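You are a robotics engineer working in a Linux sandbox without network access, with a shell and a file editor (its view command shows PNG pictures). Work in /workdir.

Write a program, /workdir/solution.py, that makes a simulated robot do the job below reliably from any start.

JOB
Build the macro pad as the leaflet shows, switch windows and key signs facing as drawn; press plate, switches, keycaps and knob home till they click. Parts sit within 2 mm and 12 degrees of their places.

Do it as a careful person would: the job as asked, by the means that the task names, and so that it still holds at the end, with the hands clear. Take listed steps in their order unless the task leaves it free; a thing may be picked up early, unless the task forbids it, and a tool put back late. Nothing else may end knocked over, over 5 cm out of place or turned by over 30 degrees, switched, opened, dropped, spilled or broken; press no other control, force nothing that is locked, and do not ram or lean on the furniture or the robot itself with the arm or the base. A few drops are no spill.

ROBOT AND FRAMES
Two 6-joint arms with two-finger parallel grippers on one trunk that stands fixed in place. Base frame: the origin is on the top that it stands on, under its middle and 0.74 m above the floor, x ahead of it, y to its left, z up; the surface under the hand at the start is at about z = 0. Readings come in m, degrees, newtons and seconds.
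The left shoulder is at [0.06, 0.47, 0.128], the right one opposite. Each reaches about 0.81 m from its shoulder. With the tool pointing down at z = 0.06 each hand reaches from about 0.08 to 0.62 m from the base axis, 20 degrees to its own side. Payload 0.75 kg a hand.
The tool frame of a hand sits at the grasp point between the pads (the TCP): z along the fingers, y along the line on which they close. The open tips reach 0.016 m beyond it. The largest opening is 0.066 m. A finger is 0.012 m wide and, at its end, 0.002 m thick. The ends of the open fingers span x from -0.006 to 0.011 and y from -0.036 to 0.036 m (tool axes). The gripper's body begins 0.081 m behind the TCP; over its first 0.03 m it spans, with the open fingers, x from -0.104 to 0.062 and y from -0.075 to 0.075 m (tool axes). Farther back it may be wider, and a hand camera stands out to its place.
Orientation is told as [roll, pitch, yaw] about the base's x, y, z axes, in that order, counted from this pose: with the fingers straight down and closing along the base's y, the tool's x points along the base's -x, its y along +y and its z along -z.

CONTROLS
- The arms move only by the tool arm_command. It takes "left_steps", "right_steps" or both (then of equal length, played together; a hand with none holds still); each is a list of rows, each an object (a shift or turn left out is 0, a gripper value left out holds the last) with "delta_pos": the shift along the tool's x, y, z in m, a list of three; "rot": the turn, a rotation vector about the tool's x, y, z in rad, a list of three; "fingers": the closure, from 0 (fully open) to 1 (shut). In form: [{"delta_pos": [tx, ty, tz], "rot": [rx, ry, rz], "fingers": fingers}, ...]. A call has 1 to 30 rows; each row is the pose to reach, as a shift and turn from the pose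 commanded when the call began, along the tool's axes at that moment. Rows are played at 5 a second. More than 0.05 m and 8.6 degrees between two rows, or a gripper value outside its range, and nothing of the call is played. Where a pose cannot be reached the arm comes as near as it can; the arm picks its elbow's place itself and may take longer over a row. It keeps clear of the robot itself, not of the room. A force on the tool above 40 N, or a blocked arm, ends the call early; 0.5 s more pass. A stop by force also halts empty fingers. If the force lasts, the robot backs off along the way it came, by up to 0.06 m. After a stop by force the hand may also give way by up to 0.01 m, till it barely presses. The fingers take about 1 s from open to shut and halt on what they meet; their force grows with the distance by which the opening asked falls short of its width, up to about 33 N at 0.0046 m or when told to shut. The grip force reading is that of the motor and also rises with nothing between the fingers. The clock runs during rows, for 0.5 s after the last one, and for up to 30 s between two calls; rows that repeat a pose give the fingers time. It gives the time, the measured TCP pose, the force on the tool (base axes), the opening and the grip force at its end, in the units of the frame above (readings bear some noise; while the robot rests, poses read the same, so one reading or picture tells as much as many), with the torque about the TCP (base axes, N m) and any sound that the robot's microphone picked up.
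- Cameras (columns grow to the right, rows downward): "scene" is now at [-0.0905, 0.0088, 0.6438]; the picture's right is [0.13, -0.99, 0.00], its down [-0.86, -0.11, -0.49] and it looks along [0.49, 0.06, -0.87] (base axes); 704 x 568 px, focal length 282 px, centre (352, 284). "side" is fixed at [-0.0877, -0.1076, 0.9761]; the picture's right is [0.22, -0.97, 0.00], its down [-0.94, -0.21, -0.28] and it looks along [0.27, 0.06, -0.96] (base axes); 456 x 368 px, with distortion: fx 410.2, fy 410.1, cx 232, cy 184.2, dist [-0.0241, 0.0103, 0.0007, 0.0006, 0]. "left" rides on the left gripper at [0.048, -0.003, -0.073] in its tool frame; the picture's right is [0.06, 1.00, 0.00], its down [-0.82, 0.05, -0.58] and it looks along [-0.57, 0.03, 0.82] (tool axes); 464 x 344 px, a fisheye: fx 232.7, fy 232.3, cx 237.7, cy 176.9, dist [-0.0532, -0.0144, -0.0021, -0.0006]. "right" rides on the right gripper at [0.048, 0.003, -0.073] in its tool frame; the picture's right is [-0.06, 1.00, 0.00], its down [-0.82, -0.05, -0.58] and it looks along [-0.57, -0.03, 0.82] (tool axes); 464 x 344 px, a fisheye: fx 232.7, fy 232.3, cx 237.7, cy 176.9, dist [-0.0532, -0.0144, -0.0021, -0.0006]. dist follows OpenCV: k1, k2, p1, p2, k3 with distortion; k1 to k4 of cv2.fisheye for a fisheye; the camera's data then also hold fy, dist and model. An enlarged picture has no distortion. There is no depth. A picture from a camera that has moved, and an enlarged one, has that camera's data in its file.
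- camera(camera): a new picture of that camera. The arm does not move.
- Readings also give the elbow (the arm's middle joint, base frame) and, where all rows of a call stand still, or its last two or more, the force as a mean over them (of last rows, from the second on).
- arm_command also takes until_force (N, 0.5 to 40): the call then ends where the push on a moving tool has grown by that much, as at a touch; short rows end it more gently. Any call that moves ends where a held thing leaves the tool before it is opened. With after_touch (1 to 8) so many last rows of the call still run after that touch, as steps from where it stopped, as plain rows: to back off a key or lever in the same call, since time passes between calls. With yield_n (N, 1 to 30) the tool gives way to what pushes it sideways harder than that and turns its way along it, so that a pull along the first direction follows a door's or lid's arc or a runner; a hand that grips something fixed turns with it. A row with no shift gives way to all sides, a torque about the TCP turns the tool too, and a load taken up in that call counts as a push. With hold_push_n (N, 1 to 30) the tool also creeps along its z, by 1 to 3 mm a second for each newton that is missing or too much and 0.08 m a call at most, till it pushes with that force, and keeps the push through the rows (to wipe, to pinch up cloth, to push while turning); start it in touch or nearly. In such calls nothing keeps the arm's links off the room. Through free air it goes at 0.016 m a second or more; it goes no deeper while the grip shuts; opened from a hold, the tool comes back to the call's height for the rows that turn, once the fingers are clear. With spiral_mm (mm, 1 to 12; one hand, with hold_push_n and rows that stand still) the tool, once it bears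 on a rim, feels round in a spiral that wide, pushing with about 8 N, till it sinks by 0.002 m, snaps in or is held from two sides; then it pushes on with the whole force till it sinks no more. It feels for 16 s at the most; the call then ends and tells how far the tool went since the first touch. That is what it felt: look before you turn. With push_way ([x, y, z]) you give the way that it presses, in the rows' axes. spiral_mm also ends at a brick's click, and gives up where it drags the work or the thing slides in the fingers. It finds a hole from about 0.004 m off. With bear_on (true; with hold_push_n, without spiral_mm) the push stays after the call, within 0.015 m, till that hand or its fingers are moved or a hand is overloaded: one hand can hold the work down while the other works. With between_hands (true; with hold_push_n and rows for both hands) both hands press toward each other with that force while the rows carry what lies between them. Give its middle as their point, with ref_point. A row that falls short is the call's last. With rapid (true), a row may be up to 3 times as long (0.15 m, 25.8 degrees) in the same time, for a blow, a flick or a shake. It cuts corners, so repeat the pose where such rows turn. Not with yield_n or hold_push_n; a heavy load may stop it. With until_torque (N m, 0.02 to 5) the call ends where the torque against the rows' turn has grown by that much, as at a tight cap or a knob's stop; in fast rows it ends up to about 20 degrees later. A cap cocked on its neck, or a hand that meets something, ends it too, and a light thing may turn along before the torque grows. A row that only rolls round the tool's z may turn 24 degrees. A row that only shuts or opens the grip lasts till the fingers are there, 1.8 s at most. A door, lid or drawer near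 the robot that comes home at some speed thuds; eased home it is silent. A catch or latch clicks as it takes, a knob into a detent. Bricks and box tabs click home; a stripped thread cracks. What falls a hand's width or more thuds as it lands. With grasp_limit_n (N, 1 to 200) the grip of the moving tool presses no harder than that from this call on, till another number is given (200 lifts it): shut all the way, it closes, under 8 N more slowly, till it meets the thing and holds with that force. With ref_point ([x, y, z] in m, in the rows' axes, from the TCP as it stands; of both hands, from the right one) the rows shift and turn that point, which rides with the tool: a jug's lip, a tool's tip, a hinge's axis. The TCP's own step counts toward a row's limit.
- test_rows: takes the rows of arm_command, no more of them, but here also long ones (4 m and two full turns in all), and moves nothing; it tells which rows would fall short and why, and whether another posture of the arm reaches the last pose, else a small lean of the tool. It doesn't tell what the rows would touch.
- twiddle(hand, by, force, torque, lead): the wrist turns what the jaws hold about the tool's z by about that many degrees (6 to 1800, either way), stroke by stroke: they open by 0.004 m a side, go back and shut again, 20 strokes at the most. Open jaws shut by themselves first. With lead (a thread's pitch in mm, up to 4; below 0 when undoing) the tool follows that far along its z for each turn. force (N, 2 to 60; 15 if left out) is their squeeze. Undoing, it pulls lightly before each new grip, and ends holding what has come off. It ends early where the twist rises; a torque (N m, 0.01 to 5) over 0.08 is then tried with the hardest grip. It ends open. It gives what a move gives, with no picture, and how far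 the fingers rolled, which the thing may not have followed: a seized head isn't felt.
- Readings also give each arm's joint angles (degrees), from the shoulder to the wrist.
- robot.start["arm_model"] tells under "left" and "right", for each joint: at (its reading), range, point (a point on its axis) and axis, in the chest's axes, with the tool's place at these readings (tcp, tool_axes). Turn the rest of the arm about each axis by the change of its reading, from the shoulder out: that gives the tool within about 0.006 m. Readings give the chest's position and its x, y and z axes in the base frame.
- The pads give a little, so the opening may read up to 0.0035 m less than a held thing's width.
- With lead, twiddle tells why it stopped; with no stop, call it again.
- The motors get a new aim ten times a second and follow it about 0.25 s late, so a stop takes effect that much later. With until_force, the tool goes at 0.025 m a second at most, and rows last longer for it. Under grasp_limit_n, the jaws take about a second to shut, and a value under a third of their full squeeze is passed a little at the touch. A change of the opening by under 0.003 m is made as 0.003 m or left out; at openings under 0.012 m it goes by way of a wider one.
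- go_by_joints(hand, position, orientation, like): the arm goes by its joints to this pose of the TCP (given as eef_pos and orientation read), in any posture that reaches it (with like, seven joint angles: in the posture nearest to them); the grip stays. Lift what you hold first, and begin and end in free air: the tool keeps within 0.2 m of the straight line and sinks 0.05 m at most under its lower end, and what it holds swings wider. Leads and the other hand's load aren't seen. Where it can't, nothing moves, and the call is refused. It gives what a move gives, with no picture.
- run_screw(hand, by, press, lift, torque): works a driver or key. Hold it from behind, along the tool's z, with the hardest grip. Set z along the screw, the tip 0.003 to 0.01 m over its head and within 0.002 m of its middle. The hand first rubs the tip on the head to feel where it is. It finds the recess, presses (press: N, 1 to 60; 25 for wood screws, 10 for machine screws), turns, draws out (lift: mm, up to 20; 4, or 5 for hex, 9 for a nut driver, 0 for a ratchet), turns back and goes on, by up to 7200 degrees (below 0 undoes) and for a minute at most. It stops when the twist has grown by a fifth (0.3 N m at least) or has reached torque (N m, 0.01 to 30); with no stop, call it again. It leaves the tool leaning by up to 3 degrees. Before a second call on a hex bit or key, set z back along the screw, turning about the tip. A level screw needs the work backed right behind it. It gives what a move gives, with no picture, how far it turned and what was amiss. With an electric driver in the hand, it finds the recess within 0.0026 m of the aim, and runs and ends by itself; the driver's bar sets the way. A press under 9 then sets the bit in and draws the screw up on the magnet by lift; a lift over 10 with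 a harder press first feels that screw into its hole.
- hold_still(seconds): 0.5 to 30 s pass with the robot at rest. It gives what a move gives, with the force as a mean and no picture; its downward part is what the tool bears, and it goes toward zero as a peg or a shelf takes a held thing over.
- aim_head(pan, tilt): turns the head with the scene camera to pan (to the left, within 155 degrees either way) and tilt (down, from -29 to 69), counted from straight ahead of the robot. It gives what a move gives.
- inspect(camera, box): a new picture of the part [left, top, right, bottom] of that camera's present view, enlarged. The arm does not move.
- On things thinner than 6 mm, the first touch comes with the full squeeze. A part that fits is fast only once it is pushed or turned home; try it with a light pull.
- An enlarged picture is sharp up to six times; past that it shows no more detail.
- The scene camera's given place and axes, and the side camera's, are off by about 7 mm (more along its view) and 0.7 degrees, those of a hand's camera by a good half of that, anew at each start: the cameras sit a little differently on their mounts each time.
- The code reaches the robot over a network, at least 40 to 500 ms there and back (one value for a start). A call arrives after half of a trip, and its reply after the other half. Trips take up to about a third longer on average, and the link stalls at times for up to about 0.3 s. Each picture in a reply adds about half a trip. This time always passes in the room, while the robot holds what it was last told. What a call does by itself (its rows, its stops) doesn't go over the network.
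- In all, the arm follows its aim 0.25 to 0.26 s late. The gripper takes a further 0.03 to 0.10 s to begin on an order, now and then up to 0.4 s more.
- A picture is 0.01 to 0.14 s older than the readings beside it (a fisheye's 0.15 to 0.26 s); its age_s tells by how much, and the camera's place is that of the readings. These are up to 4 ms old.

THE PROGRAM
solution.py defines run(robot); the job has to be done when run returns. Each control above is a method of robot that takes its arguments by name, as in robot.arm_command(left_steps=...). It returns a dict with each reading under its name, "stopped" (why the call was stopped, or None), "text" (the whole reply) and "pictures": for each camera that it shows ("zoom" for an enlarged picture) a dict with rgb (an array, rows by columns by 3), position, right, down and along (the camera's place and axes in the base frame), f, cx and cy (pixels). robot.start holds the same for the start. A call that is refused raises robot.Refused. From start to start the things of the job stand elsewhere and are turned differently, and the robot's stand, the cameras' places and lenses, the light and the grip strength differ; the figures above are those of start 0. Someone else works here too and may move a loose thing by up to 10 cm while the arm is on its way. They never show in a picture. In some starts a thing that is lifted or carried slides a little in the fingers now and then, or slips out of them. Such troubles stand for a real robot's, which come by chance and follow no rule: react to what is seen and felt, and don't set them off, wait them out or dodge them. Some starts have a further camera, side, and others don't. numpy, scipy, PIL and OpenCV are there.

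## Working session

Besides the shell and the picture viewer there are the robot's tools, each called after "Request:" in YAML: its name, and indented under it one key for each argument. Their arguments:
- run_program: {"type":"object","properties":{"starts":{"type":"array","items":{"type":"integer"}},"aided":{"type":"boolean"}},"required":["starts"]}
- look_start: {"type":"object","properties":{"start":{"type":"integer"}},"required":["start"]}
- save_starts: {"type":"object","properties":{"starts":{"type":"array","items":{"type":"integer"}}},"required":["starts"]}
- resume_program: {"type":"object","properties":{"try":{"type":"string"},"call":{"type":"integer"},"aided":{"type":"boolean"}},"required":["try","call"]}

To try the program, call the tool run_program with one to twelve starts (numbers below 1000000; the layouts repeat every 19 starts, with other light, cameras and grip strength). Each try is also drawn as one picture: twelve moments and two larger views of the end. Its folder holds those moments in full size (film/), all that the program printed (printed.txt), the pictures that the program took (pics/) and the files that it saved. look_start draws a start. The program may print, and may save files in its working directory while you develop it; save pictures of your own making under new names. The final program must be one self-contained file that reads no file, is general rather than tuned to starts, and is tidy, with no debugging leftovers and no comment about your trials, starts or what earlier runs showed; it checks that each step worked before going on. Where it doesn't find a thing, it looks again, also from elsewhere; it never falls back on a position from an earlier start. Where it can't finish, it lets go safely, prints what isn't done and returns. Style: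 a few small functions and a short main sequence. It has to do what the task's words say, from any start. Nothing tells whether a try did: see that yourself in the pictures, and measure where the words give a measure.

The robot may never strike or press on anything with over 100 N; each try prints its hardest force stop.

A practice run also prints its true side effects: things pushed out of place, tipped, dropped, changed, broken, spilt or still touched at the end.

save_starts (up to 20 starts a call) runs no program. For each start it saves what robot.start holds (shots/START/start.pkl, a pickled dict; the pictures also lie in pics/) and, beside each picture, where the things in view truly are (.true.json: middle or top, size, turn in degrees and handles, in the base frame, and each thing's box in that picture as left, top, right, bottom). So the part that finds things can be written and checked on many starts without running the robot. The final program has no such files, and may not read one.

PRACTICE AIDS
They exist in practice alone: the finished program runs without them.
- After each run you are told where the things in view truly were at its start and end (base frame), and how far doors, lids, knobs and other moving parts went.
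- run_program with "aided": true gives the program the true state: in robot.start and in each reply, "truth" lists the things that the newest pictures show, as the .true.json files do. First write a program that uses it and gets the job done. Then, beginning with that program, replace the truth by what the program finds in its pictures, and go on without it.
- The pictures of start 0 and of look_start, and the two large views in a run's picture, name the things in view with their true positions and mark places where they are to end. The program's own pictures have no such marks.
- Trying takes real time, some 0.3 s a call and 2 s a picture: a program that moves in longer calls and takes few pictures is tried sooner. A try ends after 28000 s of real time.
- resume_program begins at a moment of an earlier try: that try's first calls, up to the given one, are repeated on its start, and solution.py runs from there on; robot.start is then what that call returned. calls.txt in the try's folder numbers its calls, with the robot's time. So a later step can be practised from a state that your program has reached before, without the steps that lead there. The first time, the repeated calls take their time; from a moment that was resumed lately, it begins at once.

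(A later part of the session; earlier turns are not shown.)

Request:
run_program:
  starts: [19,20,21,22,23,24,25,28,29,31,32,33]

```text
start 19: the program ran to its end; ended at 3113 s after 1438 calls; force stops 0; side effects: none; picture: runs/031_start19/film.png
truly, at the start (base frame, m): green circuit board middle [0.156, 0.258, 0.023], turned 112.0 degrees; brass switch plate middle [0.3, 0.195, 0.018], turned -90.0 degrees; red pad switch middle [0.388, 0.081, 0.007], turned 179.0 degrees; red pad switch middle [0.304, -0.082, 0.019], turned -60.0 degrees; red pad switch middle [0.329, -0.151, 0.018], turned -150.0 degrees; red pad switch middle [0.386, -0.21, 0.008], turned 122.0 degrees; blue pad switch middle [0.362, -0.088, 0.019], turned 176.0 degrees; blue pad switch middle [0.28, -0.199, 0.018], turned 88.0 degrees; blue pad switch middle [0.362, -0.201, 0.019], turned -164.0 degrees; blue pad switch middle [0.299, -0.26, 0.021], turned -90.0 degrees; white pad keycap middle [0.226, -0.226, 0.016], turned -61.0 degrees; green pad keycap middle [0.074, -0.126, 0.006], turned -41.0 degrees; teal pad keycap middle [0.235, -0.331, 0.006], turned -178.0 degrees; purple pad keycap middle [0.106, -0.231, 0.006], turned -118.0 degrees; red pad keycap middle [0.199, -0.332, 0.006], turned -97.0 degrees; yellow pad keycap middle [0.118, -0.025, 0.006], turned -68.0 degrees
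truly, at the end (base frame, m): green circuit board middle [0.238, 0.001, 0.033], turned -90.0 degrees; brass switch plate middle [0.302, 0.069, 0.015], turned -90.0 degrees; red pad switch middle [0.388, 0.081, 0.007], turned 179.0 degrees; red pad switch middle [0.303, -0.082, 0.019], turned -60.0 degrees; red pad switch middle [0.328, -0.151, 0.018], turned -150.0 degrees; red pad switch middle [0.386, -0.21, 0.008], turned 122.0 degrees; blue pad switch middle [0.361, -0.088, 0.019], turned 176.0 degrees; blue pad switch middle [0.28, -0.198, 0.018], turned 88.0 degrees; blue pad switch middle [0.362, -0.201, 0.019], turned -164.0 degrees; blue pad switch middle [0.299, -0.26, 0.021], turned -90.0 degrees; white pad keycap middle [0.226, -0.226, 0.016], turned -61.0 degrees; green pad keycap middle [0.074, -0.126, 0.006], turned -41.0 degrees; teal pad keycap middle [0.235, -0.331, 0.006], turned -178.0 degrees; purple pad keycap middle [0.106, -0.231, 0.006], turned -118.0 degrees; red pad keycap middle [0.199, -0.332, 0.006], turned -97.0 degrees; yellow pad keycap middle [0.118, -0.025, 0.006], turned -68.0 degrees
Not done: the plate could not be fitted. Still to be fitted: plate, red switch, blue switch, white cap, green cap, teal cap, purple cap, red cap, yellow cap, orange cap, pink cap, knob
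Ended 1 calls 1435 cpu 1606

start 20: the program ran to its end; ended at 6025 s after 2992 calls; force stops 0; side effects: none; picture: runs/031_start20/film.png
truly, at the start (base frame, m): green circuit board middle [0.178, 0.251, 0.02], turned -161.0 degrees; brass switch plate middle [0.35, 0.245, 0.018], turned -90.0 degrees; red pad switch middle [0.361, 0.052, 0.019], turned -53.0 degrees; red pad switch middle [0.434, 0.133, 0.009], turned -47.0 degrees; red pad switch middle [0.41, -0.068, 0.019], turned -98.0 degrees; red pad switch middle [0.405, -0.308, 0.008], turned 7.0 degrees; blue pad switch middle [0.41, -0.105, 0.019], turned 162.0 degrees; blue pad switch middle [0.334, -0.063, 0.019], turned 62.0 degrees; blue pad switch middle [0.378, -0.043, 0.019], turned 152.0 degrees; blue pad switch middle [0.321, -0.172, 0.017], turned -10.0 degrees; white pad keycap middle [0.222, 0.097, 0.016], turned -90.0 degrees; green pad keycap middle [0.17, -0.143, 0.006], turned -78.0 degrees; teal pad keycap middle [0.162, -0.286, 0.006], turned -145.0 degrees; purple pad keycap middle [0.122, -0.094, 0.006], turned -178.0 degrees; red pad keycap middle [0.301, -0.298, 0.006], turned -131.0 degrees; yellow pad keycap middle [0.21, -0.19, 0.016], turned -159.0 degrees
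truly, at the end (base frame, m): green circuit board middle [0.312, 0.049, 0.043], turned -94.0 degrees; brass switch plate middle [0.35, 0.245, 0.018], turned -90.0 degrees; red pad switch middle [0.357, 0.049, 0.018], turned -56.0 degrees; red pad switch middle [0.434, 0.133, 0.009], turned -47.0 degrees; red pad switch middle [0.41, -0.068, 0.019], turned -98.0 degrees; red pad switch middle [0.405, -0.308, 0.008], turned 7.0 degrees; blue pad switch middle [0.41, -0.105, 0.019], turned 162.0 degrees; blue pad switch middle [0.334, -0.063, 0.019], turned 62.0 degrees; blue pad switch middle [0.378, -0.043, 0.019], turned 152.0 degrees; blue pad switch middle [0.321, -0.172, 0.017], turned -10.0 degrees; white pad keycap middle [0.222, 0.097, 0.016], turned -90.0 degrees; green pad keycap middle [0.17, -0.143, 0.006], turned -78.0 degrees; teal pad keycap middle [0.162, -0.286, 0.006], turned -145.0 degrees; purple pad keycap middle [0.122, -0.094, 0.006], turned -178.0 degrees; red pad keycap middle [0.301, -0.298, 0.006], turned -131.0 degrees; yellow pad keycap middle [0.21, -0.19, 0.016], turned -159.0 degrees
Not done: the board could not be fitted. Still to be fitted: board, plate, red switch, blue switch, white cap, green cap, teal cap, purple cap, red cap, yellow cap, orange cap, pink cap, knob
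Ended 0 calls 2990 cpu 2457

start 21: the program ran to its end; ended at 8542 s after 3594 calls; force stops 0; side effects: none; picture: runs/031_start21/film.png
truly, at the start (base frame, m): green circuit board middle [0.178, 0.259, 0.021], turned -19.0 degrees; brass switch plate middle [0.3, 0.245, 0.018], turned -90.0 degrees; red pad switch middle [0.38, -0.129, 0.007], turned 3.0 degrees; red pad switch middle [0.385, 0.094, 0.009], turned -67.0 degrees; red pad switch middle [0.315, -0.131, 0.019], turned -15.0 degrees; red pad switch middle [0.289, -0.263, 0.008], turned -4.0 degrees; blue pad switch middle [0.343, 0.142, 0.019], turned 77.0 degrees; blue pad switch middle [0.387, -0.145, 0.008], turned 93.0 degrees; blue pad switch middle [0.356, 0.053, 0.019], turned 79.0 degrees; blue pad switch middle [0.417, -0.205, 0.007], turned 45.0 degrees; white pad keycap middle [0.042, -0.083, 0.006], turned -83.0 degrees; green pad keycap middle [0.143, -0.143, 0.016], turned 158.0 degrees; teal pad keycap middle [0.22, -0.294, 0.006], turned 84.0 degrees; purple pad keycap middle [0.179, 0.022, 0.016], turned -100.0 degrees; red pad keycap middle [0.108, -0.239, 0.006], turned -170.0 degrees; yellow pad keycap middle [0.063, -0.143, 0.006], turned 59.0 degrees
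truly, at the end (base frame, m): green circuit board middle [0.294, 0.216, 0.015], turned -85.0 degrees; brass switch plate middle [0.315, 0.245, 0.039], turned -83.0 degrees; red pad switch middle [0.38, -0.129, 0.007], turned 3.0 degrees; red pad switch middle [0.385, 0.094, 0.009], turned -67.0 degrees; red pad switch middle [0.315, -0.131, 0.019], turned -15.0 degrees; red pad switch middle [0.289, -0.263, 0.008], turned -4.0 degrees; blue pad switch middle [0.343, 0.142, 0.019], turned 77.0 degrees; blue pad switch middle [0.387, -0.145, 0.008], turned 93.0 degrees; blue pad switch middle [0.356, 0.053, 0.019], turned 79.0 degrees; blue pad switch middle [0.417, -0.205, 0.007], turned 45.0 degrees; white pad keycap middle [0.042, -0.083, 0.006], turned -83.0 degrees; green pad keycap middle [0.143, -0.143, 0.016], turned 158.0 degrees; teal pad keycap middle [0.22, -0.294, 0.006], turned 84.0 degrees; purple pad keycap middle [0.179, 0.022, 0.016], turned -100.0 degrees; red pad keycap middle [0.108, -0.239, 0.006], turned -170.0 degrees; yellow pad keycap middle [0.063, -0.143, 0.006], turned 59.0 degrees
Not done: the plate could not be fitted. Still to be fitted: plate, red switch, blue switch, white cap, green cap, teal cap, purple cap, red cap, yellow cap, orange cap, pink cap, knob
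Ended 1 calls 3592 cpu 4187

start 22: the program ran to its end; ended at 8342 s after 3715 calls; force stops 0; side effects: none; picture: runs/031_start22/film.png
truly, at the start (base frame, m): green circuit board middle [0.145, 0.184, 0.021], turned -174.0 degrees; brass switch plate middle [0.3, 0.195, 0.018], turned -90.0 degrees; red pad switch middle [0.383, 0.008, 0.009], turned 61.0 degrees; red pad switch middle [0.364, -0.111, 0.019], turned -164.0 degrees; red pad switch middle [0.417, -0.157, 0.008], turned 151.0 degrees; red pad switch middle [0.38, -0.292, 0.009], turned 179.0 degrees; blue pad switch middle [0.316, -0.13, 0.019], turned -90.0 degrees; blue pad switch middle [0.331, 0.036, 0.019], turned 50.0 degrees; blue pad switch middle [0.316, -0.039, 0.019], turned 141.0 degrees; blue pad switch middle [0.268, -0.235, 0.019], turned 2.0 degrees; white pad keycap middle [0.145, -0.162, 0.016], turned -19.0 degrees; green pad keycap middle [0.225, -0.185, 0.016], turned -153.0 degrees; teal pad keycap middle [0.107, -0.267, 0.006], turned -90.0 degrees; purple pad keycap middle [0.109, -0.115, 0.006], turned -135.0 degrees; red pad keycap middle [0.224, -0.258, 0.016], turned 144.0 degrees; yellow pad keycap middle [-0.005, -0.074, 0.006], turned 40.0 degrees
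truly, at the end (base frame, m): green circuit board middle [0.292, 0.183, 0.016], turned -91.0 degrees; brass switch plate middle [0.316, 0.189, 0.02], turned -91.0 degrees; red pad switch middle [0.383, 0.008, 0.009], turned 61.0 degrees; red pad switch middle [0.364, -0.111, 0.019], turned -164.0 degrees; red pad switch middle [0.417, -0.157, 0.008], turned 151.0 degrees; red pad switch middle [0.38, -0.292, 0.009], turned 179.0 degrees; blue pad switch middle [0.316, -0.13, 0.019], turned -90.0 degrees; blue pad switch middle [0.331, 0.036, 0.019], turned 50.0 degrees; blue pad switch middle [0.316, -0.039, 0.019], turned 141.0 degrees; blue pad switch middle [0.268, -0.235, 0.019], turned 2.0 degrees; white pad keycap middle [0.145, -0.162, 0.016], turned -19.0 degrees; green pad keycap middle [0.225, -0.185, 0.016], turned -153.0 degrees; teal pad keycap middle [0.107, -0.267, 0.006], turned -90.0 degrees; purple pad keycap middle [0.109, -0.115, 0.006], turned -135.0 degrees; red pad keycap middle [0.224, -0.258, 0.016], turned 144.0 degrees; yellow pad keycap middle [-0.005, -0.074, 0.006], turned 40.0 degrees
Not done: the plate could not be fitted. Still to be fitted: plate, red switch, blue switch, white cap, green cap, teal cap, purple cap, red cap, yellow cap, orange cap, pink cap, knob
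Ended 1 calls 3710 cpu 3909

start 23: the program ran to its end; ended at 3180 s after 1528 calls; force stops 0; side effects: none; picture: runs/031_start23/film.png
truly, at the start (base frame, m): green circuit board middle [0.184, 0.246, 0.021], turned 13.0 degrees; brass switch plate middle [0.35, 0.295, 0.018], turned -90.0 degrees; red pad switch middle [0.374, 0.008, 0.019], turned -147.0 degrees; red pad switch middle [0.323, -0.04, 0.018], turned 109.0 degrees; red pad switch middle [0.367, 0.139, 0.019], turned 57.0 degrees; red pad switch middle [0.374, -0.151, 0.017], turned 99.0 degrees; blue pad switch middle [0.437, 0.021, 0.009], turned -147.0 degrees; blue pad switch middle [0.436, -0.047, 0.008], turned 156.0 degrees; blue pad switch middle [0.454, -0.05, 0.007], turned -22.0 degrees; blue pad switch middle [0.367, -0.127, 0.017], turned 92.0 degrees; white pad keycap middle [0.161, -0.132, 0.006], turned -170.0 degrees; green pad keycap middle [0.241, -0.119, 0.016], turned 98.0 degrees; teal pad keycap middle [0.291, -0.176, 0.016], turned 41.0 degrees; purple pad keycap middle [0.291, -0.137, 0.016], turned 143.0 degrees; red pad keycap middle [0.199, -0.238, 0.006], turned 160.0 degrees; yellow pad keycap middle [0.129, 0.028, 0.006], turned -89.0 degrees
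truly, at the end (base frame, m): green circuit board middle [0.289, 0.101, 0.033], turned -90.0 degrees; brass switch plate middle [0.289, 0.101, 0.028], turned -90.0 degrees; red pad switch middle [0.28, 0.144, 0.03], turned -90.0 degrees; red pad switch middle [0.28, 0.125, 0.03], turned -90.0 degrees; red pad switch middle [0.28, 0.163, 0.03], turned -90.0 degrees; red pad switch middle [0.28, 0.106, 0.03], turned -90.0 degrees; blue pad switch middle [0.28, 0.077, 0.03], turned -90.0 degrees; blue pad switch middle [0.28, 0.039, 0.03], turned -90.0 degrees; blue pad switch middle [0.299, 0.058, 0.03], turned -90.0 degrees; blue pad switch middle [0.28, 0.058, 0.03], turned -90.0 degrees; white pad keycap middle [0.161, -0.132, 0.006], turned -170.0 degrees; green pad keycap middle [0.241, -0.119, 0.016], turned 98.0 degrees; teal pad keycap middle [0.291, -0.176, 0.016], turned 41.0 degrees; purple pad keycap middle [0.291, -0.137, 0.016], turned 143.0 degrees; red pad keycap middle [0.199, -0.238, 0.006], turned 160.0 degrees; yellow pad keycap middle [0.129, 0.028, 0.006], turned -89.0 degrees
Not done: the white cap could not be fitted. Still to be fitted: white cap, green cap, teal cap, purple cap, red cap, yellow cap, orange cap, pink cap, knob
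Ended 10 calls 1526 cpu 1259

start 24: the program ran to its end; ended at 377 s after 181 calls; force stops 0; side effects: none; picture: runs/031_start24/film.png
truly, at the start (base frame, m): green circuit board middle [0.159, 0.21, 0.016], turned -76.0 degrees; brass switch plate middle [0.35, 0.195, 0.018], turned -90.0 degrees; red pad switch middle [0.412, -0.053, 0.019], turned -25.0 degrees; red pad switch middle [0.374, -0.061, 0.019], turned -97.0 degrees; red pad switch middle [0.377, 0.091, 0.019], turned 64.0 degrees; red pad switch middle [0.323, -0.141, 0.019], turned -54.0 degrees; blue pad switch middle [0.437, -0.114, 0.008], turned -18.0 degrees; blue pad switch middle [0.361, -0.093, 0.019], turned -107.0 degrees; blue pad switch middle [0.434, 0.096, 0.007], turned -128.0 degrees; blue pad switch middle [0.335, -0.226, 0.018], turned -122.0 degrees; white pad keycap middle [0.212, -0.102, 0.016], turned -57.0 degrees; green pad keycap middle [0.181, -0.185, 0.01], turned 1.0 degrees; teal pad keycap middle [0.235, -0.348, 0.006], turned 19.0 degrees; purple pad keycap middle [0.054, -0.112, 0.006], turned 95.0 degrees; red pad keycap middle [0.143, -0.277, 0.006], turned -35.0 degrees; yellow pad keycap middle [0.202, 0.009, 0.016], turned 81.0 degrees
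truly, at the end (base frame, m): green circuit board middle [0.196, 0.22, 0.007], turned -78.0 degrees; brass switch plate middle [0.35, 0.195, 0.018], turned -90.0 degrees; red pad switch middle [0.412, -0.053, 0.019], turned -25.0 degrees; red pad switch middle [0.369, -0.06, 0.018], turned -94.0 degrees; red pad switch middle [0.377, 0.091, 0.019], turned 64.0 degrees; red pad switch middle [0.323, -0.141, 0.019], turned -54.0 degrees; blue pad switch middle [0.437, -0.114, 0.008], turned -18.0 degrees; blue pad switch middle [0.361, -0.093, 0.019], turned -107.0 degrees; blue pad switch middle [0.434, 0.096, 0.007], turned -128.0 degrees; blue pad switch middle [0.334, -0.226, 0.018], turned -122.0 degrees; white pad keycap middle [0.212, -0.102, 0.016], turned -57.0 degrees; green pad keycap middle [0.181, -0.185, 0.01], turned 1.0 degrees; teal pad keycap middle [0.235, -0.348, 0.006], turned 19.0 degrees; purple pad keycap middle [0.054, -0.112, 0.006], turned 95.0 degrees; red pad keycap middle [0.143, -0.277, 0.006], turned -35.0 degrees; yellow pad keycap middle [0.202, 0.009, 0.016], turned 81.0 degrees
Not done: the board could not be fitted. Still to be fitted: board, plate, red switch, blue switch, white cap, green cap, teal cap, purple cap, red cap, yellow cap, orange cap, pink cap, knob
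Ended 0 calls 179 cpu 144

start 25: the program ran to its end; ended at 3006 s after 1547 calls; force stops 13, the hardest at 44 N; side effects: none; picture: runs/031_start25/film.png
truly, at the start (base frame, m): green circuit board middle [0.257, 0.332, 0.028], turned 22.0 degrees; brass switch plate middle [0.35, 0.295, 0.018], turned -90.0 degrees; red pad switch middle [0.329, -0.03, 0.019], turned -108.0 degrees; red pad switch middle [0.431, 0.114, 0.008], turned -82.0 degrees; red pad switch middle [0.393, -0.116, 0.021], turned -90.0 degrees; red pad switch middle [0.456, -0.144, 0.008], turned -113.0 degrees; blue pad switch middle [0.356, 0.032, 0.019], turned 47.0 degrees; blue pad switch middle [0.349, -0.072, 0.021], turned -90.0 degrees; blue pad switch middle [0.396, -0.003, 0.019], turned -72.0 degrees; blue pad switch middle [0.305, -0.111, 0.019], turned 123.0 degrees; white pad keycap middle [0.115, -0.141, 0.006], turned 136.0 degrees; green pad keycap middle [0.24, -0.061, 0.016], turned -1.0 degrees; teal pad keycap middle [0.172, -0.221, 0.006], turned 174.0 degrees; purple pad keycap middle [0.212, 0.048, 0.016], turned -92.0 degrees; red pad keycap middle [0.267, -0.219, 0.006], turned 180.0 degrees; yellow pad keycap middle [0.209, 0.17, 0.016], turned 6.0 degrees
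truly, at the end (base frame, m): green circuit board middle [0.328, 0.287, 0.016], turned -84.0 degrees; brass switch plate middle [0.291, 0.1, 0.028], turned 90.0 degrees; red pad switch middle [0.281, 0.162, 0.03], turned -90.0 degrees; red pad switch middle [0.44, -0.032, 0.007], turned 64.0 degrees; red pad switch middle [0.28, 0.11, 0.038], turned -91.0 degrees; red pad switch middle [0.281, 0.124, 0.03], turned -90.0 degrees; blue pad switch middle [0.356, 0.032, 0.019], turned 47.0 degrees; blue pad switch middle [0.349, -0.072, 0.021], turned -90.0 degrees; blue pad switch middle [0.396, -0.003, 0.019], turned -72.0 degrees; blue pad switch middle [0.305, -0.111, 0.019], turned 123.0 degrees; white pad keycap middle [0.115, -0.141, 0.006], turned 136.0 degrees; green pad keycap middle [0.24, -0.061, 0.016], turned -1.0 degrees; teal pad keycap middle [0.172, -0.221, 0.006], turned 174.0 degrees; purple pad keycap middle [0.212, 0.048, 0.016], turned -92.0 degrees; red pad keycap middle [0.267, -0.219, 0.006], turned 180.0 degrees; yellow pad keycap middle [0.209, 0.17, 0.016], turned 6.0 degrees
Not done for sure: the plate is in its seat, but no click was heard
Not done for sure: the red switch is in its seat, but no click was heard
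Not done for sure: the red switch is in its seat, but no click was heard
Not done for sure: the red switch is in its seat, but no click was heard
Not done: the red switch could not be fitted. Still to be fitted: red switch, blue switch, white cap, green cap, teal cap, purple cap, red cap, yellow cap, orange cap, pink cap, knob
Ended 5 calls 1534 cpu 765

start 28: the program ran to its end; ended at 2786 s after 1208 calls; force stops 2, the hardest at 47 N; side effects: none; picture: runs/031_start28/film.png
truly, at the start (base frame, m): green circuit board middle [0.205, -0.003, 0.021], turned -94.0 degrees; brass switch plate middle [0.35, 0.245, 0.018], turned -90.0 degrees; red pad switch middle [0.456, -0.071, 0.007], turned 84.0 degrees; red pad switch middle [0.328, -0.071, 0.018], turned 85.0 degrees; red pad switch middle [0.437, 0.0, 0.009], turned 175.0 degrees; red pad switch middle [0.418, -0.227, 0.019], turned -10.0 degrees; blue pad switch middle [0.432, 0.213, 0.009], turned 122.0 degrees; blue pad switch middle [0.344, -0.03, 0.019], turned 147.0 degrees; blue pad switch middle [0.415, 0.054, 0.019], turned 72.0 degrees; blue pad switch middle [0.306, -0.061, 0.019], turned -173.0 degrees; white pad keycap middle [0.138, -0.077, 0.006], turned 79.0 degrees; green pad keycap middle [0.232, -0.12, 0.016], turned 36.0 degrees; teal pad keycap middle [0.237, -0.21, 0.016], turned 0.0 degrees; purple pad keycap middle [0.261, -0.081, 0.016], turned -177.0 degrees; red pad keycap middle [0.249, -0.251, 0.01], turned -177.0 degrees; yellow pad keycap middle [0.191, -0.103, 0.016], turned 147.0 degrees
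truly, at the end (base frame, m): green circuit board middle [0.34, 0.233, 0.017], turned -90.0 degrees; brass switch plate middle [0.365, 0.238, 0.019], turned -91.0 degrees; red pad switch middle [0.456, -0.071, 0.007], turned 84.0 degrees; red pad switch middle [0.328, -0.071, 0.018], turned 85.0 degrees; red pad switch middle [0.437, 0.0, 0.009], turned 175.0 degrees; red pad switch middle [0.418, -0.227, 0.019], turned -10.0 degrees; blue pad switch middle [0.432, 0.213, 0.009], turned 122.0 degrees; blue pad switch middle [0.344, -0.03, 0.019], turned 147.0 degrees; blue pad switch middle [0.415, 0.054, 0.019], turned 72.0 degrees; blue pad switch middle [0.306, -0.061, 0.019], turned -173.0 degrees; white pad keycap middle [0.138, -0.077, 0.006], turned 79.0 degrees; green pad keycap middle [0.232, -0.12, 0.016], turned 36.0 degrees; teal pad keycap middle [0.237, -0.21, 0.016], turned 0.0 degrees; purple pad keycap middle [0.261, -0.081, 0.016], turned -177.0 degrees; red pad keycap middle [0.249, -0.251, 0.01], turned -177.0 degrees; yellow pad keycap middle [0.191, -0.103, 0.016], turned 147.0 degrees
Not done: the plate could not be fitted. Still to be fitted: plate, red switch, blue switch, white cap, green cap, teal cap, purple cap, red cap, yellow cap, orange cap, pink cap, knob
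Ended 1 calls 1206 cpu 1505

start 29: the program ran to its end; ended at 3043 s after 1259 calls; force stops 0; side effects: none; picture: runs/031_start29/film.png
truly, at the start (base frame, m): green circuit board middle [0.157, 0.252, 0.021], turned -144.0 degrees; brass switch plate middle [0.3, 0.195, 0.018], turned -90.0 degrees; red pad switch middle [0.347, 0.061, 0.019], turned 79.0 degrees; red pad switch middle [0.309, -0.019, 0.019], turned -131.0 degrees; red pad switch middle [0.386, -0.216, 0.009], turned 150.0 degrees; red pad switch middle [0.392, -0.286, 0.008], turned -4.0 degrees; blue pad switch middle [0.307, -0.073, 0.019], turned 91.0 degrees; blue pad switch middle [0.313, -0.135, 0.019], turned -130.0 degrees; blue pad switch middle [0.34, -0.094, 0.019], turned -9.0 degrees; blue pad switch middle [0.272, -0.336, 0.008], turned -95.0 degrees; white pad keycap middle [0.104, -0.178, 0.006], turned 50.0 degrees; green pad keycap middle [0.093, -0.066, 0.006], turned 123.0 degrees; teal pad keycap middle [0.066, -0.284, 0.006], turned -177.0 degrees; purple pad keycap middle [0.155, 0.019, 0.016], turned -171.0 degrees; red pad keycap middle [0.187, -0.289, 0.016], turned 121.0 degrees; yellow pad keycap middle [0.212, -0.229, 0.016], turned -42.0 degrees
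truly, at the end (base frame, m): green circuit board middle [0.28, 0.185, 0.028], turned -91.0 degrees; brass switch plate middle [0.285, 0.001, 0.023], turned -90.0 degrees; red pad switch middle [0.347, 0.061, 0.019], turned 79.0 degrees; red pad switch middle [0.323, -0.03, 0.017], turned -128.0 degrees; red pad switch middle [0.386, -0.216, 0.009], turned 150.0 degrees; red pad switch middle [0.392, -0.286, 0.008], turned -4.0 degrees; blue pad switch middle [0.312, -0.073, 0.018], turned 93.0 degrees; blue pad switch middle [0.313, -0.136, 0.018], turned -133.0 degrees; blue pad switch middle [0.34, -0.094, 0.019], turned -9.0 degrees; blue pad switch middle [0.272, -0.336, 0.008], turned -95.0 degrees; white pad keycap middle [0.104, -0.178, 0.006], turned 50.0 degrees; green pad keycap middle [0.093, -0.066, 0.006], turned 123.0 degrees; teal pad keycap middle [0.066, -0.284, 0.006], turned -177.0 degrees; purple pad keycap middle [0.155, 0.019, 0.016], turned -171.0 degrees; red pad keycap middle [0.187, -0.289, 0.016], turned 121.0 degrees; yellow pad keycap middle [0.212, -0.229, 0.016], turned -42.0 degrees
Not done: the plate could not be fitted. Still to be fitted: plate, red switch, blue switch, white cap, green cap, teal cap, purple cap, red cap, yellow cap, orange cap, pink cap, knob
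Ended 1 calls 1257 cpu 1447

start 31: the program ran to its end; ended at 278 s after 158 calls; force stops 7, the hardest at 59 N; side effects: none; picture: runs/031_start31/film.png
truly, at the start (base frame, m): green circuit board middle [0.202, 0.242, 0.021], turned 116.0 degrees; brass switch plate middle [0.35, 0.195, 0.018], turned -90.0 degrees; red pad switch middle [0.438, 0.092, 0.007], turned 3.0 degrees; red pad switch middle [0.417, -0.055, 0.019], turned -17.0 degrees; red pad switch middle [0.349, 0.037, 0.019], turned -155.0 degrees; red pad switch middle [0.455, -0.287, 0.007], turned -178.0 degrees; blue pad switch middle [0.357, -0.064, 0.019], turned 139.0 degrees; blue pad switch middle [0.344, -0.03, 0.019], turned -114.0 degrees; blue pad switch middle [0.435, 0.034, 0.009], turned -173.0 degrees; blue pad switch middle [0.361, -0.285, 0.019], turned -33.0 degrees; white pad keycap middle [0.228, -0.124, 0.016], turned 88.0 degrees; green pad keycap middle [0.214, -0.029, 0.016], turned -61.0 degrees; teal pad keycap middle [0.142, -0.325, 0.006], turned -120.0 degrees; purple pad keycap middle [0.203, 0.131, 0.016], turned -44.0 degrees; red pad keycap middle [0.183, -0.277, 0.012], turned -42.0 degrees; yellow pad keycap middle [0.192, -0.196, 0.016], turned 122.0 degrees
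truly, at the end (base frame, m): green circuit board middle [0.333, 0.189, 0.017], turned -90.0 degrees; brass switch plate middle [0.34, 0.193, 0.027], turned -91.0 degrees; red pad switch middle [0.438, 0.092, 0.007], turned 3.0 degrees; red pad switch middle [0.417, -0.055, 0.019], turned -17.0 degrees; red pad switch middle [0.344, 0.035, 0.018], turned -158.0 degrees; red pad switch middle [0.455, -0.287, 0.007], turned -178.0 degrees; blue pad switch middle [0.353, -0.061, 0.018], turned 143.0 degrees; blue pad switch middle [0.344, -0.03, 0.019], turned -114.0 degrees; blue pad switch middle [0.435, 0.034, 0.009], turned -173.0 degrees; blue pad switch middle [0.361, -0.285, 0.019], turned -33.0 degrees; white pad keycap middle [0.228, -0.124, 0.016], turned 88.0 degrees; green pad keycap middle [0.214, -0.029, 0.016], turned -61.0 degrees; teal pad keycap middle [0.142, -0.325, 0.006], turned -120.0 degrees; purple pad keycap middle [0.203, 0.131, 0.016], turned -44.0 degrees; red pad keycap middle [0.183, -0.277, 0.012], turned -41.0 degrees; yellow pad keycap middle [0.192, -0.196, 0.016], turned 122.0 degrees
Not done: the plate could not be fitted. Still to be fitted: plate, red switch, blue switch, white cap, green cap, teal cap, purple cap, red cap, yellow cap, orange cap, pink cap, knob
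Ended 1 calls 156 cpu 99

start 32: the program ran to its end; ended at 2773 s after 1723 calls; force stops 1, the hardest at 40 N; side effects: none; picture: runs/031_start32/film.png
truly, at the start (base frame, m): green circuit board middle [0.157, 0.268, 0.023], turned 158.0 degrees; brass switch plate middle [0.3, 0.195, 0.018], turned -90.0 degrees; red pad switch middle [0.331, -0.179, 0.019], turned -46.0 degrees; red pad switch middle [0.34, -0.09, 0.019], turned -159.0 degrees; red pad switch middle [0.361, -0.025, 0.019], turned 155.0 degrees; red pad switch middle [0.329, -0.283, 0.019], turned 163.0 degrees; blue pad switch middle [0.327, -0.006, 0.019], turned 151.0 degrees; blue pad switch middle [0.298, -0.102, 0.019], turned -15.0 degrees; blue pad switch middle [0.274, -0.154, 0.017], turned -144.0 degrees; blue pad switch middle [0.275, -0.258, 0.019], turned -168.0 degrees; white pad keycap middle [0.175, -0.018, 0.016], turned 83.0 degrees; green pad keycap middle [0.237, -0.216, 0.016], turned -96.0 degrees; teal pad keycap middle [0.096, -0.345, 0.006], turned 173.0 degrees; purple pad keycap middle [0.146, 0.117, 0.016], turned 42.0 degrees; red pad keycap middle [0.201, -0.329, 0.006], turned 84.0 degrees; yellow pad keycap middle [0.148, -0.072, 0.016], turned -9.0 degrees
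truly, at the end (base frame, m): green circuit board middle [0.241, 0.0, 0.033], turned -90.0 degrees; brass switch plate middle [0.241, -0.001, 0.028], turned -90.0 degrees; red pad switch middle [0.231, 0.004, 0.03], turned -90.0 degrees; red pad switch middle [0.231, 0.042, 0.03], turned -90.0 degrees; red pad switch middle [0.231, 0.023, 0.03], turned -90.0 degrees; red pad switch middle [0.231, 0.061, 0.03], turned -90.0 degrees; blue pad switch middle [0.231, -0.024, 0.03], turned -89.0 degrees; blue pad switch middle [0.231, -0.043, 0.03], turned -90.0 degrees; blue pad switch middle [0.25, -0.043, 0.03], turned -90.0 degrees; blue pad switch middle [0.231, -0.062, 0.03], turned -90.0 degrees; white pad keycap middle [0.231, 0.061, 0.041], turned -89.0 degrees; green pad keycap middle [0.231, 0.042, 0.041], turned -90.0 degrees; teal pad keycap middle [0.231, 0.023, 0.041], turned -90.0 degrees; purple pad keycap middle [0.231, 0.004, 0.041], turned -90.0 degrees; red pad keycap middle [0.231, -0.024, 0.041], turned -89.0 degrees; yellow pad keycap middle [0.231, -0.043, 0.041], turned -90.0 degrees
Done 19 calls 1695 cpu 666

start 33: the program ran to its end; ended at 7726 s after 3344 calls; force stops 0; side effects: none; picture: runs/031_start33/film.png
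truly, at the start (base frame, m): green circuit board middle [0.188, 0.169, 0.021], turned 108.0 degrees; brass switch plate middle [0.35, 0.245, 0.018], turned -90.0 degrees; red pad switch middle [0.36, -0.03, 0.019], turned -6.0 degrees; red pad switch middle [0.412, -0.095, 0.019], turned -17.0 degrees; red pad switch middle [0.354, 0.006, 0.019], turned 100.0 degrees; red pad switch middle [0.413, -0.18, 0.019], turned 92.0 degrees; blue pad switch middle [0.402, 0.085, 0.019], turned 41.0 degrees; blue pad switch middle [0.453, -0.156, 0.007], turned 150.0 degrees; blue pad switch middle [0.432, -0.001, 0.009], turned -79.0 degrees; blue pad switch middle [0.295, -0.28, 0.007], turned -54.0 degrees; white pad keycap middle [0.16, -0.02, 0.006], turned 6.0 degrees; green pad keycap middle [0.136, -0.153, 0.006], turned -89.0 degrees; teal pad keycap middle [0.136, -0.219, 0.006], turned -41.0 degrees; purple pad keycap middle [0.225, -0.165, 0.016], turned 159.0 degrees; red pad keycap middle [0.227, -0.281, 0.006], turned -52.0 degrees; yellow pad keycap middle [0.196, 0.006, 0.016], turned -33.0 degrees
truly, at the end (base frame, m): green circuit board middle [0.289, 0.049, 0.033], turned -90.0 degrees; brass switch plate middle [0.302, 0.056, 0.051], turned -90.0 degrees; red pad switch middle [0.36, -0.03, 0.019], turned -6.0 degrees; red pad switch middle [0.412, -0.095, 0.019], turned -17.0 degrees; red pad switch middle [0.339, 0.004, 0.018], turned 94.0 degrees; red pad switch middle [0.413, -0.18, 0.019], turned 92.0 degrees; blue pad switch middle [0.402, 0.085, 0.019], turned 41.0 degrees; blue pad switch middle [0.453, -0.156, 0.007], turned 150.0 degrees; blue pad switch middle [0.432, -0.001, 0.009], turned -79.0 degrees; blue pad switch middle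 [0.295, -0.28, 0.007], turned -54.0 degrees; white pad keycap middle [0.16, -0.02, 0.006], turned 6.0 degrees; green pad keycap middle [0.136, -0.153, 0.006], turned -89.0 degrees; teal pad keycap middle [0.136, -0.219, 0.006], turned -41.0 degrees; purple pad keycap middle [0.225, -0.165, 0.016], turned 159.0 degrees; red pad keycap middle [0.227, -0.281, 0.006], turned -52.0 degrees; yellow pad keycap middle [0.196, 0.006, 0.016], turned -33.0 degrees
Not done: the plate could not be fitted. Still to be fitted: plate, red switch, blue switch, white cap, green cap, teal cap, purple cap, red cap, yellow cap, orange cap, pink cap, knob
Ended 1 calls 3341 cpu 4023
```

```bash
cd /workdir; ls; ls runs | tail -20; wc -l src/*.py; cat tools/sum.py
```

```text
old
pics
runs
shots
solution.py
src
start0
tools
030_start23
030_start24
030_start25
030_start26
030_start27
030_start28
030_start29
030_start30
031_start19
031_start20
031_start21
031_start22
031_start23
031_start24
031_start25
031_start28
031_start29
031_start31
031_start32
031_start33
   63 src/a_geom.py
   85 src/b_model.py
  123 src/c_see.py
   96 src/d_parts.py
  200 src/e_find.py
  233 src/f_arm.py
  244 src/g_bench.py
  250 src/h_job.py
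 1294 total
import sys,glob,re,numpy as np
from collections import defaultdict
S=defaultdict(list)
for d in sorted(glob.glob('/workdir/runs/%03d_*'%int(sys.argv[1]))):
    try: L=open(d+'/log.txt').read().split('\n')
    except OSError: print(d,'no log'); continue
    ev=[]; step=0; name=''; n=defaultdict(int); heard=False
    for l in L:
        w=l.split()
        if l.startswith('=== step'): step=int(w[2]); name=l.split('attempt')[0].split()[-1]; call=w[-1]; name='white' if 'white' in l else name
        elif re.match(r'^(\w+ )?(board|plate|switch|cap|knob): ',l): ev.append(f'{step}:{l.split(": ",1)[1][:60]}@{last}')
        elif w and w[0] in('STOP','REFUSED') and 'sank and bears' not in l: ev.append(f'{step}:{w[0]}@{w[1]} '+re.sub(r'.*hand\): ','',l)[:50].strip())
        elif w and w[0]=='HEARD':
            if 'snap' not in l: ev.append(f'{step}:{" ".join(w[2:])}@{w[1]}')
            else: heard=True
        elif l.startswith('survey'): n['survey']+=1
        elif len(w)>2 and w[0].isdigit():
            last=w[0]
            if heard: S['click '+name].append(w[1]+(w[2] if w[1]=='press' else '')); heard=False
            if w[1] in('set','spiral','blocked'): n[w[1]]+=1
            if w[2]=='scan': n['scan']+=1
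            m=re.search(r'\] (?:off (\S+) )?(-?\d\.\d\d)',l)
            if w[1] in('held','again','pad','seated') and m:
                S[w[1]+' '+name].append(float(m[2]))
                if m[1]: S['off '+name].append(float(m[1]))
        elif w and w[0]=='settled': S['settle'].append(int(w[1]))
    print(d.split('start')[1],[l for l in L if l.startswith(('Done','Not done','Ended'))] or 'CRASH step %d'%step,dict(n))
    for e in ev[:int(sys.argv[2]) if len(sys.argv)>2 else 8]: print('     ',e)
    if len(ev)>8: print('      ...',len(ev))
if len(sys.argv)>3: sys.exit()
for k in sorted(S):
    v=S[k]
    if isinstance(v[0],str): print(k,{x:v.count(x) for x in sorted(set(v))})
    else: print(k,len(v),np.percentile(v,[0,5,50,95,100]).round(2))
```

```bash
cd /workdir; cat src/h_job.py
```

```text
# ---------------------------------------------------------------- the job


def find(bench, name, seat):
    """The handiest part of that name that a hand's camera sees."""
    for lead in bench.leads(name, seat):
        costs = {part: bench.choose_grip(part, seat)[0] for part in bench.scan(name, *lead)}
        if min(costs.values(), default=np.inf) < np.inf:
            return min(costs, key=costs.get)
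    raise Trouble("it is nowhere within reach")


def fits(arm, name):
    """Whether the shut fingers stand as far apart as that part is wide."""
    return -3.5 < arm.opening - kind(name).width < 1.5


def check_grip(bench, arm):
    """Make sure that the hand still holds its part, and see how the part sits in it."""
    (hand, (model, T)), name = arm.own(), arm.held.name
    if not fits(arm, name):
        said(arm, 'bad opening')  #D
        raise Trouble("the fingers do not hold it")
    view = arm.look(carry(T, model.middle), 120 if name in FLAT else 40)
    seen = refit(view, Part(name, T, 1), 5, [hand, *bench.ground])
    show(view, 'held %.2f' % seen.score, (*seen.thing, [hand]))  #D
    print('   ', CALLS[0], 'held', twist(inv(T) @ seen.pose), '%.2f' % seen.score, 'w %.1f' % arm.opening)  #D
    if seen.score < (.6 if name in FLAT else SURE):
        raise Trouble("it is not seen in the fingers")
    arm.held.pose = inv(arm.tip) @ seen.pose


def approach(bench, part, seat):
    """Bring a hand before a part, till a close look confirms the grip; gives the arm, the grip and the part as seen."""
    for count in range(4):
        cost, arm, grip = bench.choose_grip(part, seat)
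        if not arm:
            raise Trouble("it cannot be gripped where it lies")
        print('   ', CALLS[0], 'grip', '%.0f' % cost, arm.hand, 'lean %.0f in part %.0f' % (leaning(part.pose @ grip), leaning(grip)))  #D
        if count and arm.miss(back(part.pose @ grip, LOOK)) < 10:
            break
        bench.park(but=arm)
        arm.grip(kind(part.name).width + 8)
        arm.travel(back(part.pose @ grip, LOOK))
        bench.tried.append(part.pose @ grip)
        seen = bench.look_again(arm, part)
        bench.tried.pop()
        part.pose = shift(-Z * np.clip(drop(*seen.thing, bench.ground), -4, 4) * (part.name in SMALL)) @ seen.pose
    return arm, grip, seen


def pick(bench, part, seat):
    """Take up a part; gives the arm that holds it."""
    arm, grip, seen = approach(bench, part, seat)
    goal = seen.pose @ grip
    bench.tried.append(goal)
    arm.settle(back(goal, 10), 1)
    if arm.reach(back(goal, 2.5), 8):
        said(arm, 'blocked')  #D
        raise Trouble("something is in the fingers' way")
    arm.move(goal)
    for deeper in (0, 1, 2):
        if (short := -(inv(goal) @ arm.tip)[2, 3]) > .7:
            arm.move(back(goal, -deeper - short / 2))
    print('    miss', twist(inv(goal) @ arm.tip)[:3], arm.force)  #D
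    arm.grip(0)
    if not fits(arm, part.name):
        said(arm, 'bad grip')  #D
        arm.grip(kind(part.name).width + 8)
        raise Trouble("the fingers do not close on it")
    bench.loose.remove(part)
    arm.held = Part(part.name, inv(arm.tip) @ seen.pose, 1)
    arm.held.pose[1, 3] -= carry(arm.held.pose, kind(part.name).centre)[1]
    arm.move(shift(25 * Z) @ arm.tip)
    check_grip(bench, arm)
    return arm


def let_go(arm):
    """Ease off, open the fingers a little and draw them back."""
    arm.send(arm.aim)
    arm.grip(max(kind(arm.held.name).width, arm.opening) + 4)
    arm.held = None
    arm.move(back(arm.tip, 25))


def resting_place(bench, arm, seat):
    """A hand pose that puts the held part on a free spot, as upright as may be, where it is easy to take again."""
    held, options = arm.held, []
    for spot, yaw in product(bench.free_spots(), bench.dice.permutation(range(0, 360, 45))):
        T = righted(shift(spot) @ turn(Z * yaw) @ inv(held.pose), LEAN - 2)
        T = shift(Z * (spot[2] - carry(T @ held.pose, held.model.corners)[:, 2].min())) @ T
        if arm.can(T, 8) and clearance([shift(4 * Z) @ T], arm.opening + 6, bench.standing) > 2:
            options.append((bench.choose_grip(toppled(Part(held.name, T @ held.pose, 1)), seat)[0], T))
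            if len(options) == 10:
                break
    if not options:
        raise Trouble("there is no free spot for it")
    return min(options, key=lambda option: option[0])[1]


def set_down(bench, arm, seat):
    """Put the held part down; a flat one goes back to where it was taken."""
    goal = bench.tried[-1] if arm.held.name in FLAT else resting_place(bench, arm, seat)
    part = toppled(Part(arm.held.name, goal @ arm.held.pose, 1))
    print('   ', CALLS[0], 'set down', twist(part.pose), 'tilt %.0f' % angle(part.pose[:3, 2], Z))  #D
    arm.travel(shift(25 * Z) @ goal)
    arm.move(shift(11 * Z) @ goal)
    arm.reach(shift(-6 * Z) @ goal, 3)
    said(arm, 'landed'); print('    miss', twist(inv(goal) @ arm.tip)[:3])  #D
    bench.loose.append(part)
    let_go(arm)


def fetch(bench, name, seat):
    """Take up a part, and take it anew till it is held so that it can go to its seat; gives the arm."""
    for _ in range(6):
        arm = pick(bench, find(bench, name, seat), seat)
        if bench.strain(arm, name, inv(arm.held.pose), seat) < 50:
            return arm
        set_down(bench, arm, seat)
    raise Trouble("it cannot be gripped the right way")


def insert(bench, arm, seat):
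    """Lower the held part into its seat."""
    def over(height):
        return shift(Z * height) @ seat @ inv(arm.held.pose)

    def height():
        return (arm.tip @ arm.held.pose - seat)[2, 3] - part.loose
    part = kind(arm.held.name)
    arm.travel(over(part.entry + 22))
    for aside in (60, -60, 60, -60):
        arm.move(over(part.entry + 8))
        check_grip(bench, arm)
        if bench.strain(arm, arm.held.name, inv(arm.held.pose), seat) > 70:
            raise Trouble("it has shifted in the fingers")
        if arm.held.name in FLAT:
            arm.move(shift(aside * Y) @ over(part.entry + 8))
        bench.locate(arm, seat[:3, 3])
        arm.settle(over(part.entry + 2), .5)
        arm.reach(over(-3), 4)
        said(arm, 'reach'); where(arm, seat)  #D
        if height() > 1.5 and (height() < 8 or arm.held.name in SMALL):
            arm.push(8, spiral_mm=2)
            said(arm, 'spiral'); where(arm, seat)  #D
        if height() < 1.5:
            arm.push(12)
            said(arm, 'push'); where(arm, seat)  #D
            bench.lost = [bench.under(seat[:3, 3])]
            return let_go(arm)
    raise Trouble("it does not go in")


def in_seat(bench, arm, name, seat):
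    """Whether a look shows the part in its seat, be it pressed home or not."""
    model, guess = MODELS[name], shift(Z * kind(name).loose * (not bench.clicks)) @ seat
    view, others = bench.locate(arm, seat[:3, 3], [(model, guess)]), arm.own() + [(bench.pad, ORIGIN)]
    T, score = view.seek(model, [guess], 3, others, slack=(1, 2))
    off = length(carry(T, model.corners) - carry(guess, model.corners)).max()
    show(view, 'seat %.2f' % score, (model, T, others))  #D
    print('   ', CALLS[0], 'seated', twist(inv(guess) @ T), 'off %.1f' % off, '%.2f' % score, 'clicks', len(bench.clicks))  #D
    return score > .55 and off < (6 if name in FLAT else 3)


def press_home(arm, top):
    """Press on a point of the pad with shut fingers, harder and harder till it clicks."""
    goal = shift(top) @ frame(righted(arm.tip)[:3, :3])
    if arm.leeway(goal) < 8:
        raise Trouble("it is too far off for this hand to press")
    arm.move(back(goal, 15))
    arm.grip(0)
    arm.settle(back(goal, 6), .7)
    arm.reach(back(goal, -4), 4)
    said(arm, 'touch')  #D
    for force in (14, 21, 28, 36):
        if not arm.clicks:
            arm.push(force)
            said(arm, 'press %d' % force)  #D
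    arm.move(back(goal, 25))


def recover(bench, seat):
    """Lift the hands out of the work; put down what they still hold, or note where it fell."""
    for arm in bench.arms:
        if arm.tip[2, 3] < HIGH - 15:
            arm.move(back(arm.tip, 15))
        if arm.held:
            arm.grip(0)
            if arm.opening > 1.2:
                set_down(bench, arm, seat)
            else:
                near = [(x, 0) for x in (-55, 0, 55) if length(arm.tip[:2, 3] - (x, 0)) < 120 and arm.held.name in SMALL]
                arm.held, bench.lost = None, [bench.under(point) for point in (arm.tip[:3, 3], *near)]


def install(bench, name, seat):
    """Fit one part; after any trouble, go on from what a new look shows."""
    top, presses = kind(name).top, 0
    bench.clicks.clear()
    for attempt in range(8):
        print('=== step', len(bench.built), name, 'attempt', attempt, 'call', CALLS[0])  #D
        try:
            recover(bench, seat)
            arm = any(length(point - seat[:3, 3]) < 25 for point in bench.lost) and bench.hover(seat[:3, 3], 35)
            if not (arm and in_seat(bench, arm, name, seat)):
                arm = fetch(bench, name, seat)
                bench.clicks.clear()
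                insert(bench, arm, seat)
                if not (in_seat(bench, arm, name, seat) or bench.clicks):
                    raise Trouble("it is not in its seat")
            if top and not bench.clicks:
                press_home(arm, carry(seat, top))
                presses += 1
                if not bench.clicks and presses < 3:
                    raise Trouble("it has not clicked")
                if not bench.clicks:
                    print(f"Not done for sure: the {name} is in its seat, but no click was heard")
            return bench.add(name, seat)
        except (Trouble, bench.robot.Refused) as trouble:
            print(f"{name}: {trouble}")
    raise Trouble(f"the {name} could not be fitted")


def withdraw(bench):
    """Lower whatever is still held till it touches, let go of it, and take the hands away."""
    for arm in bench.arms:
        if arm.held:
            arm.reach(shift(Z * (TABLE - arm.tip[2, 3])) @ arm.tip, 3)
            let_go(arm)
    bench.park()


def run(robot):
    bench = Bench(robot)
    try:
        bench.find_case()
        for arm in reversed(bench.arms):
            bench.calibrate(arm)
        for name, seat in STEPS:
            checkpoint(bench)  #D
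            install(bench, name, seat)
    except (Trouble, robot.Refused) as trouble:
        print(f"Not done: {trouble}. Still to be fitted: {', '.join(bench.wanted)}")
    try:
        withdraw(bench)
    except (Trouble, robot.Refused) as trouble:
        print(f"Not done: the hands are not clear: {trouble}")
```

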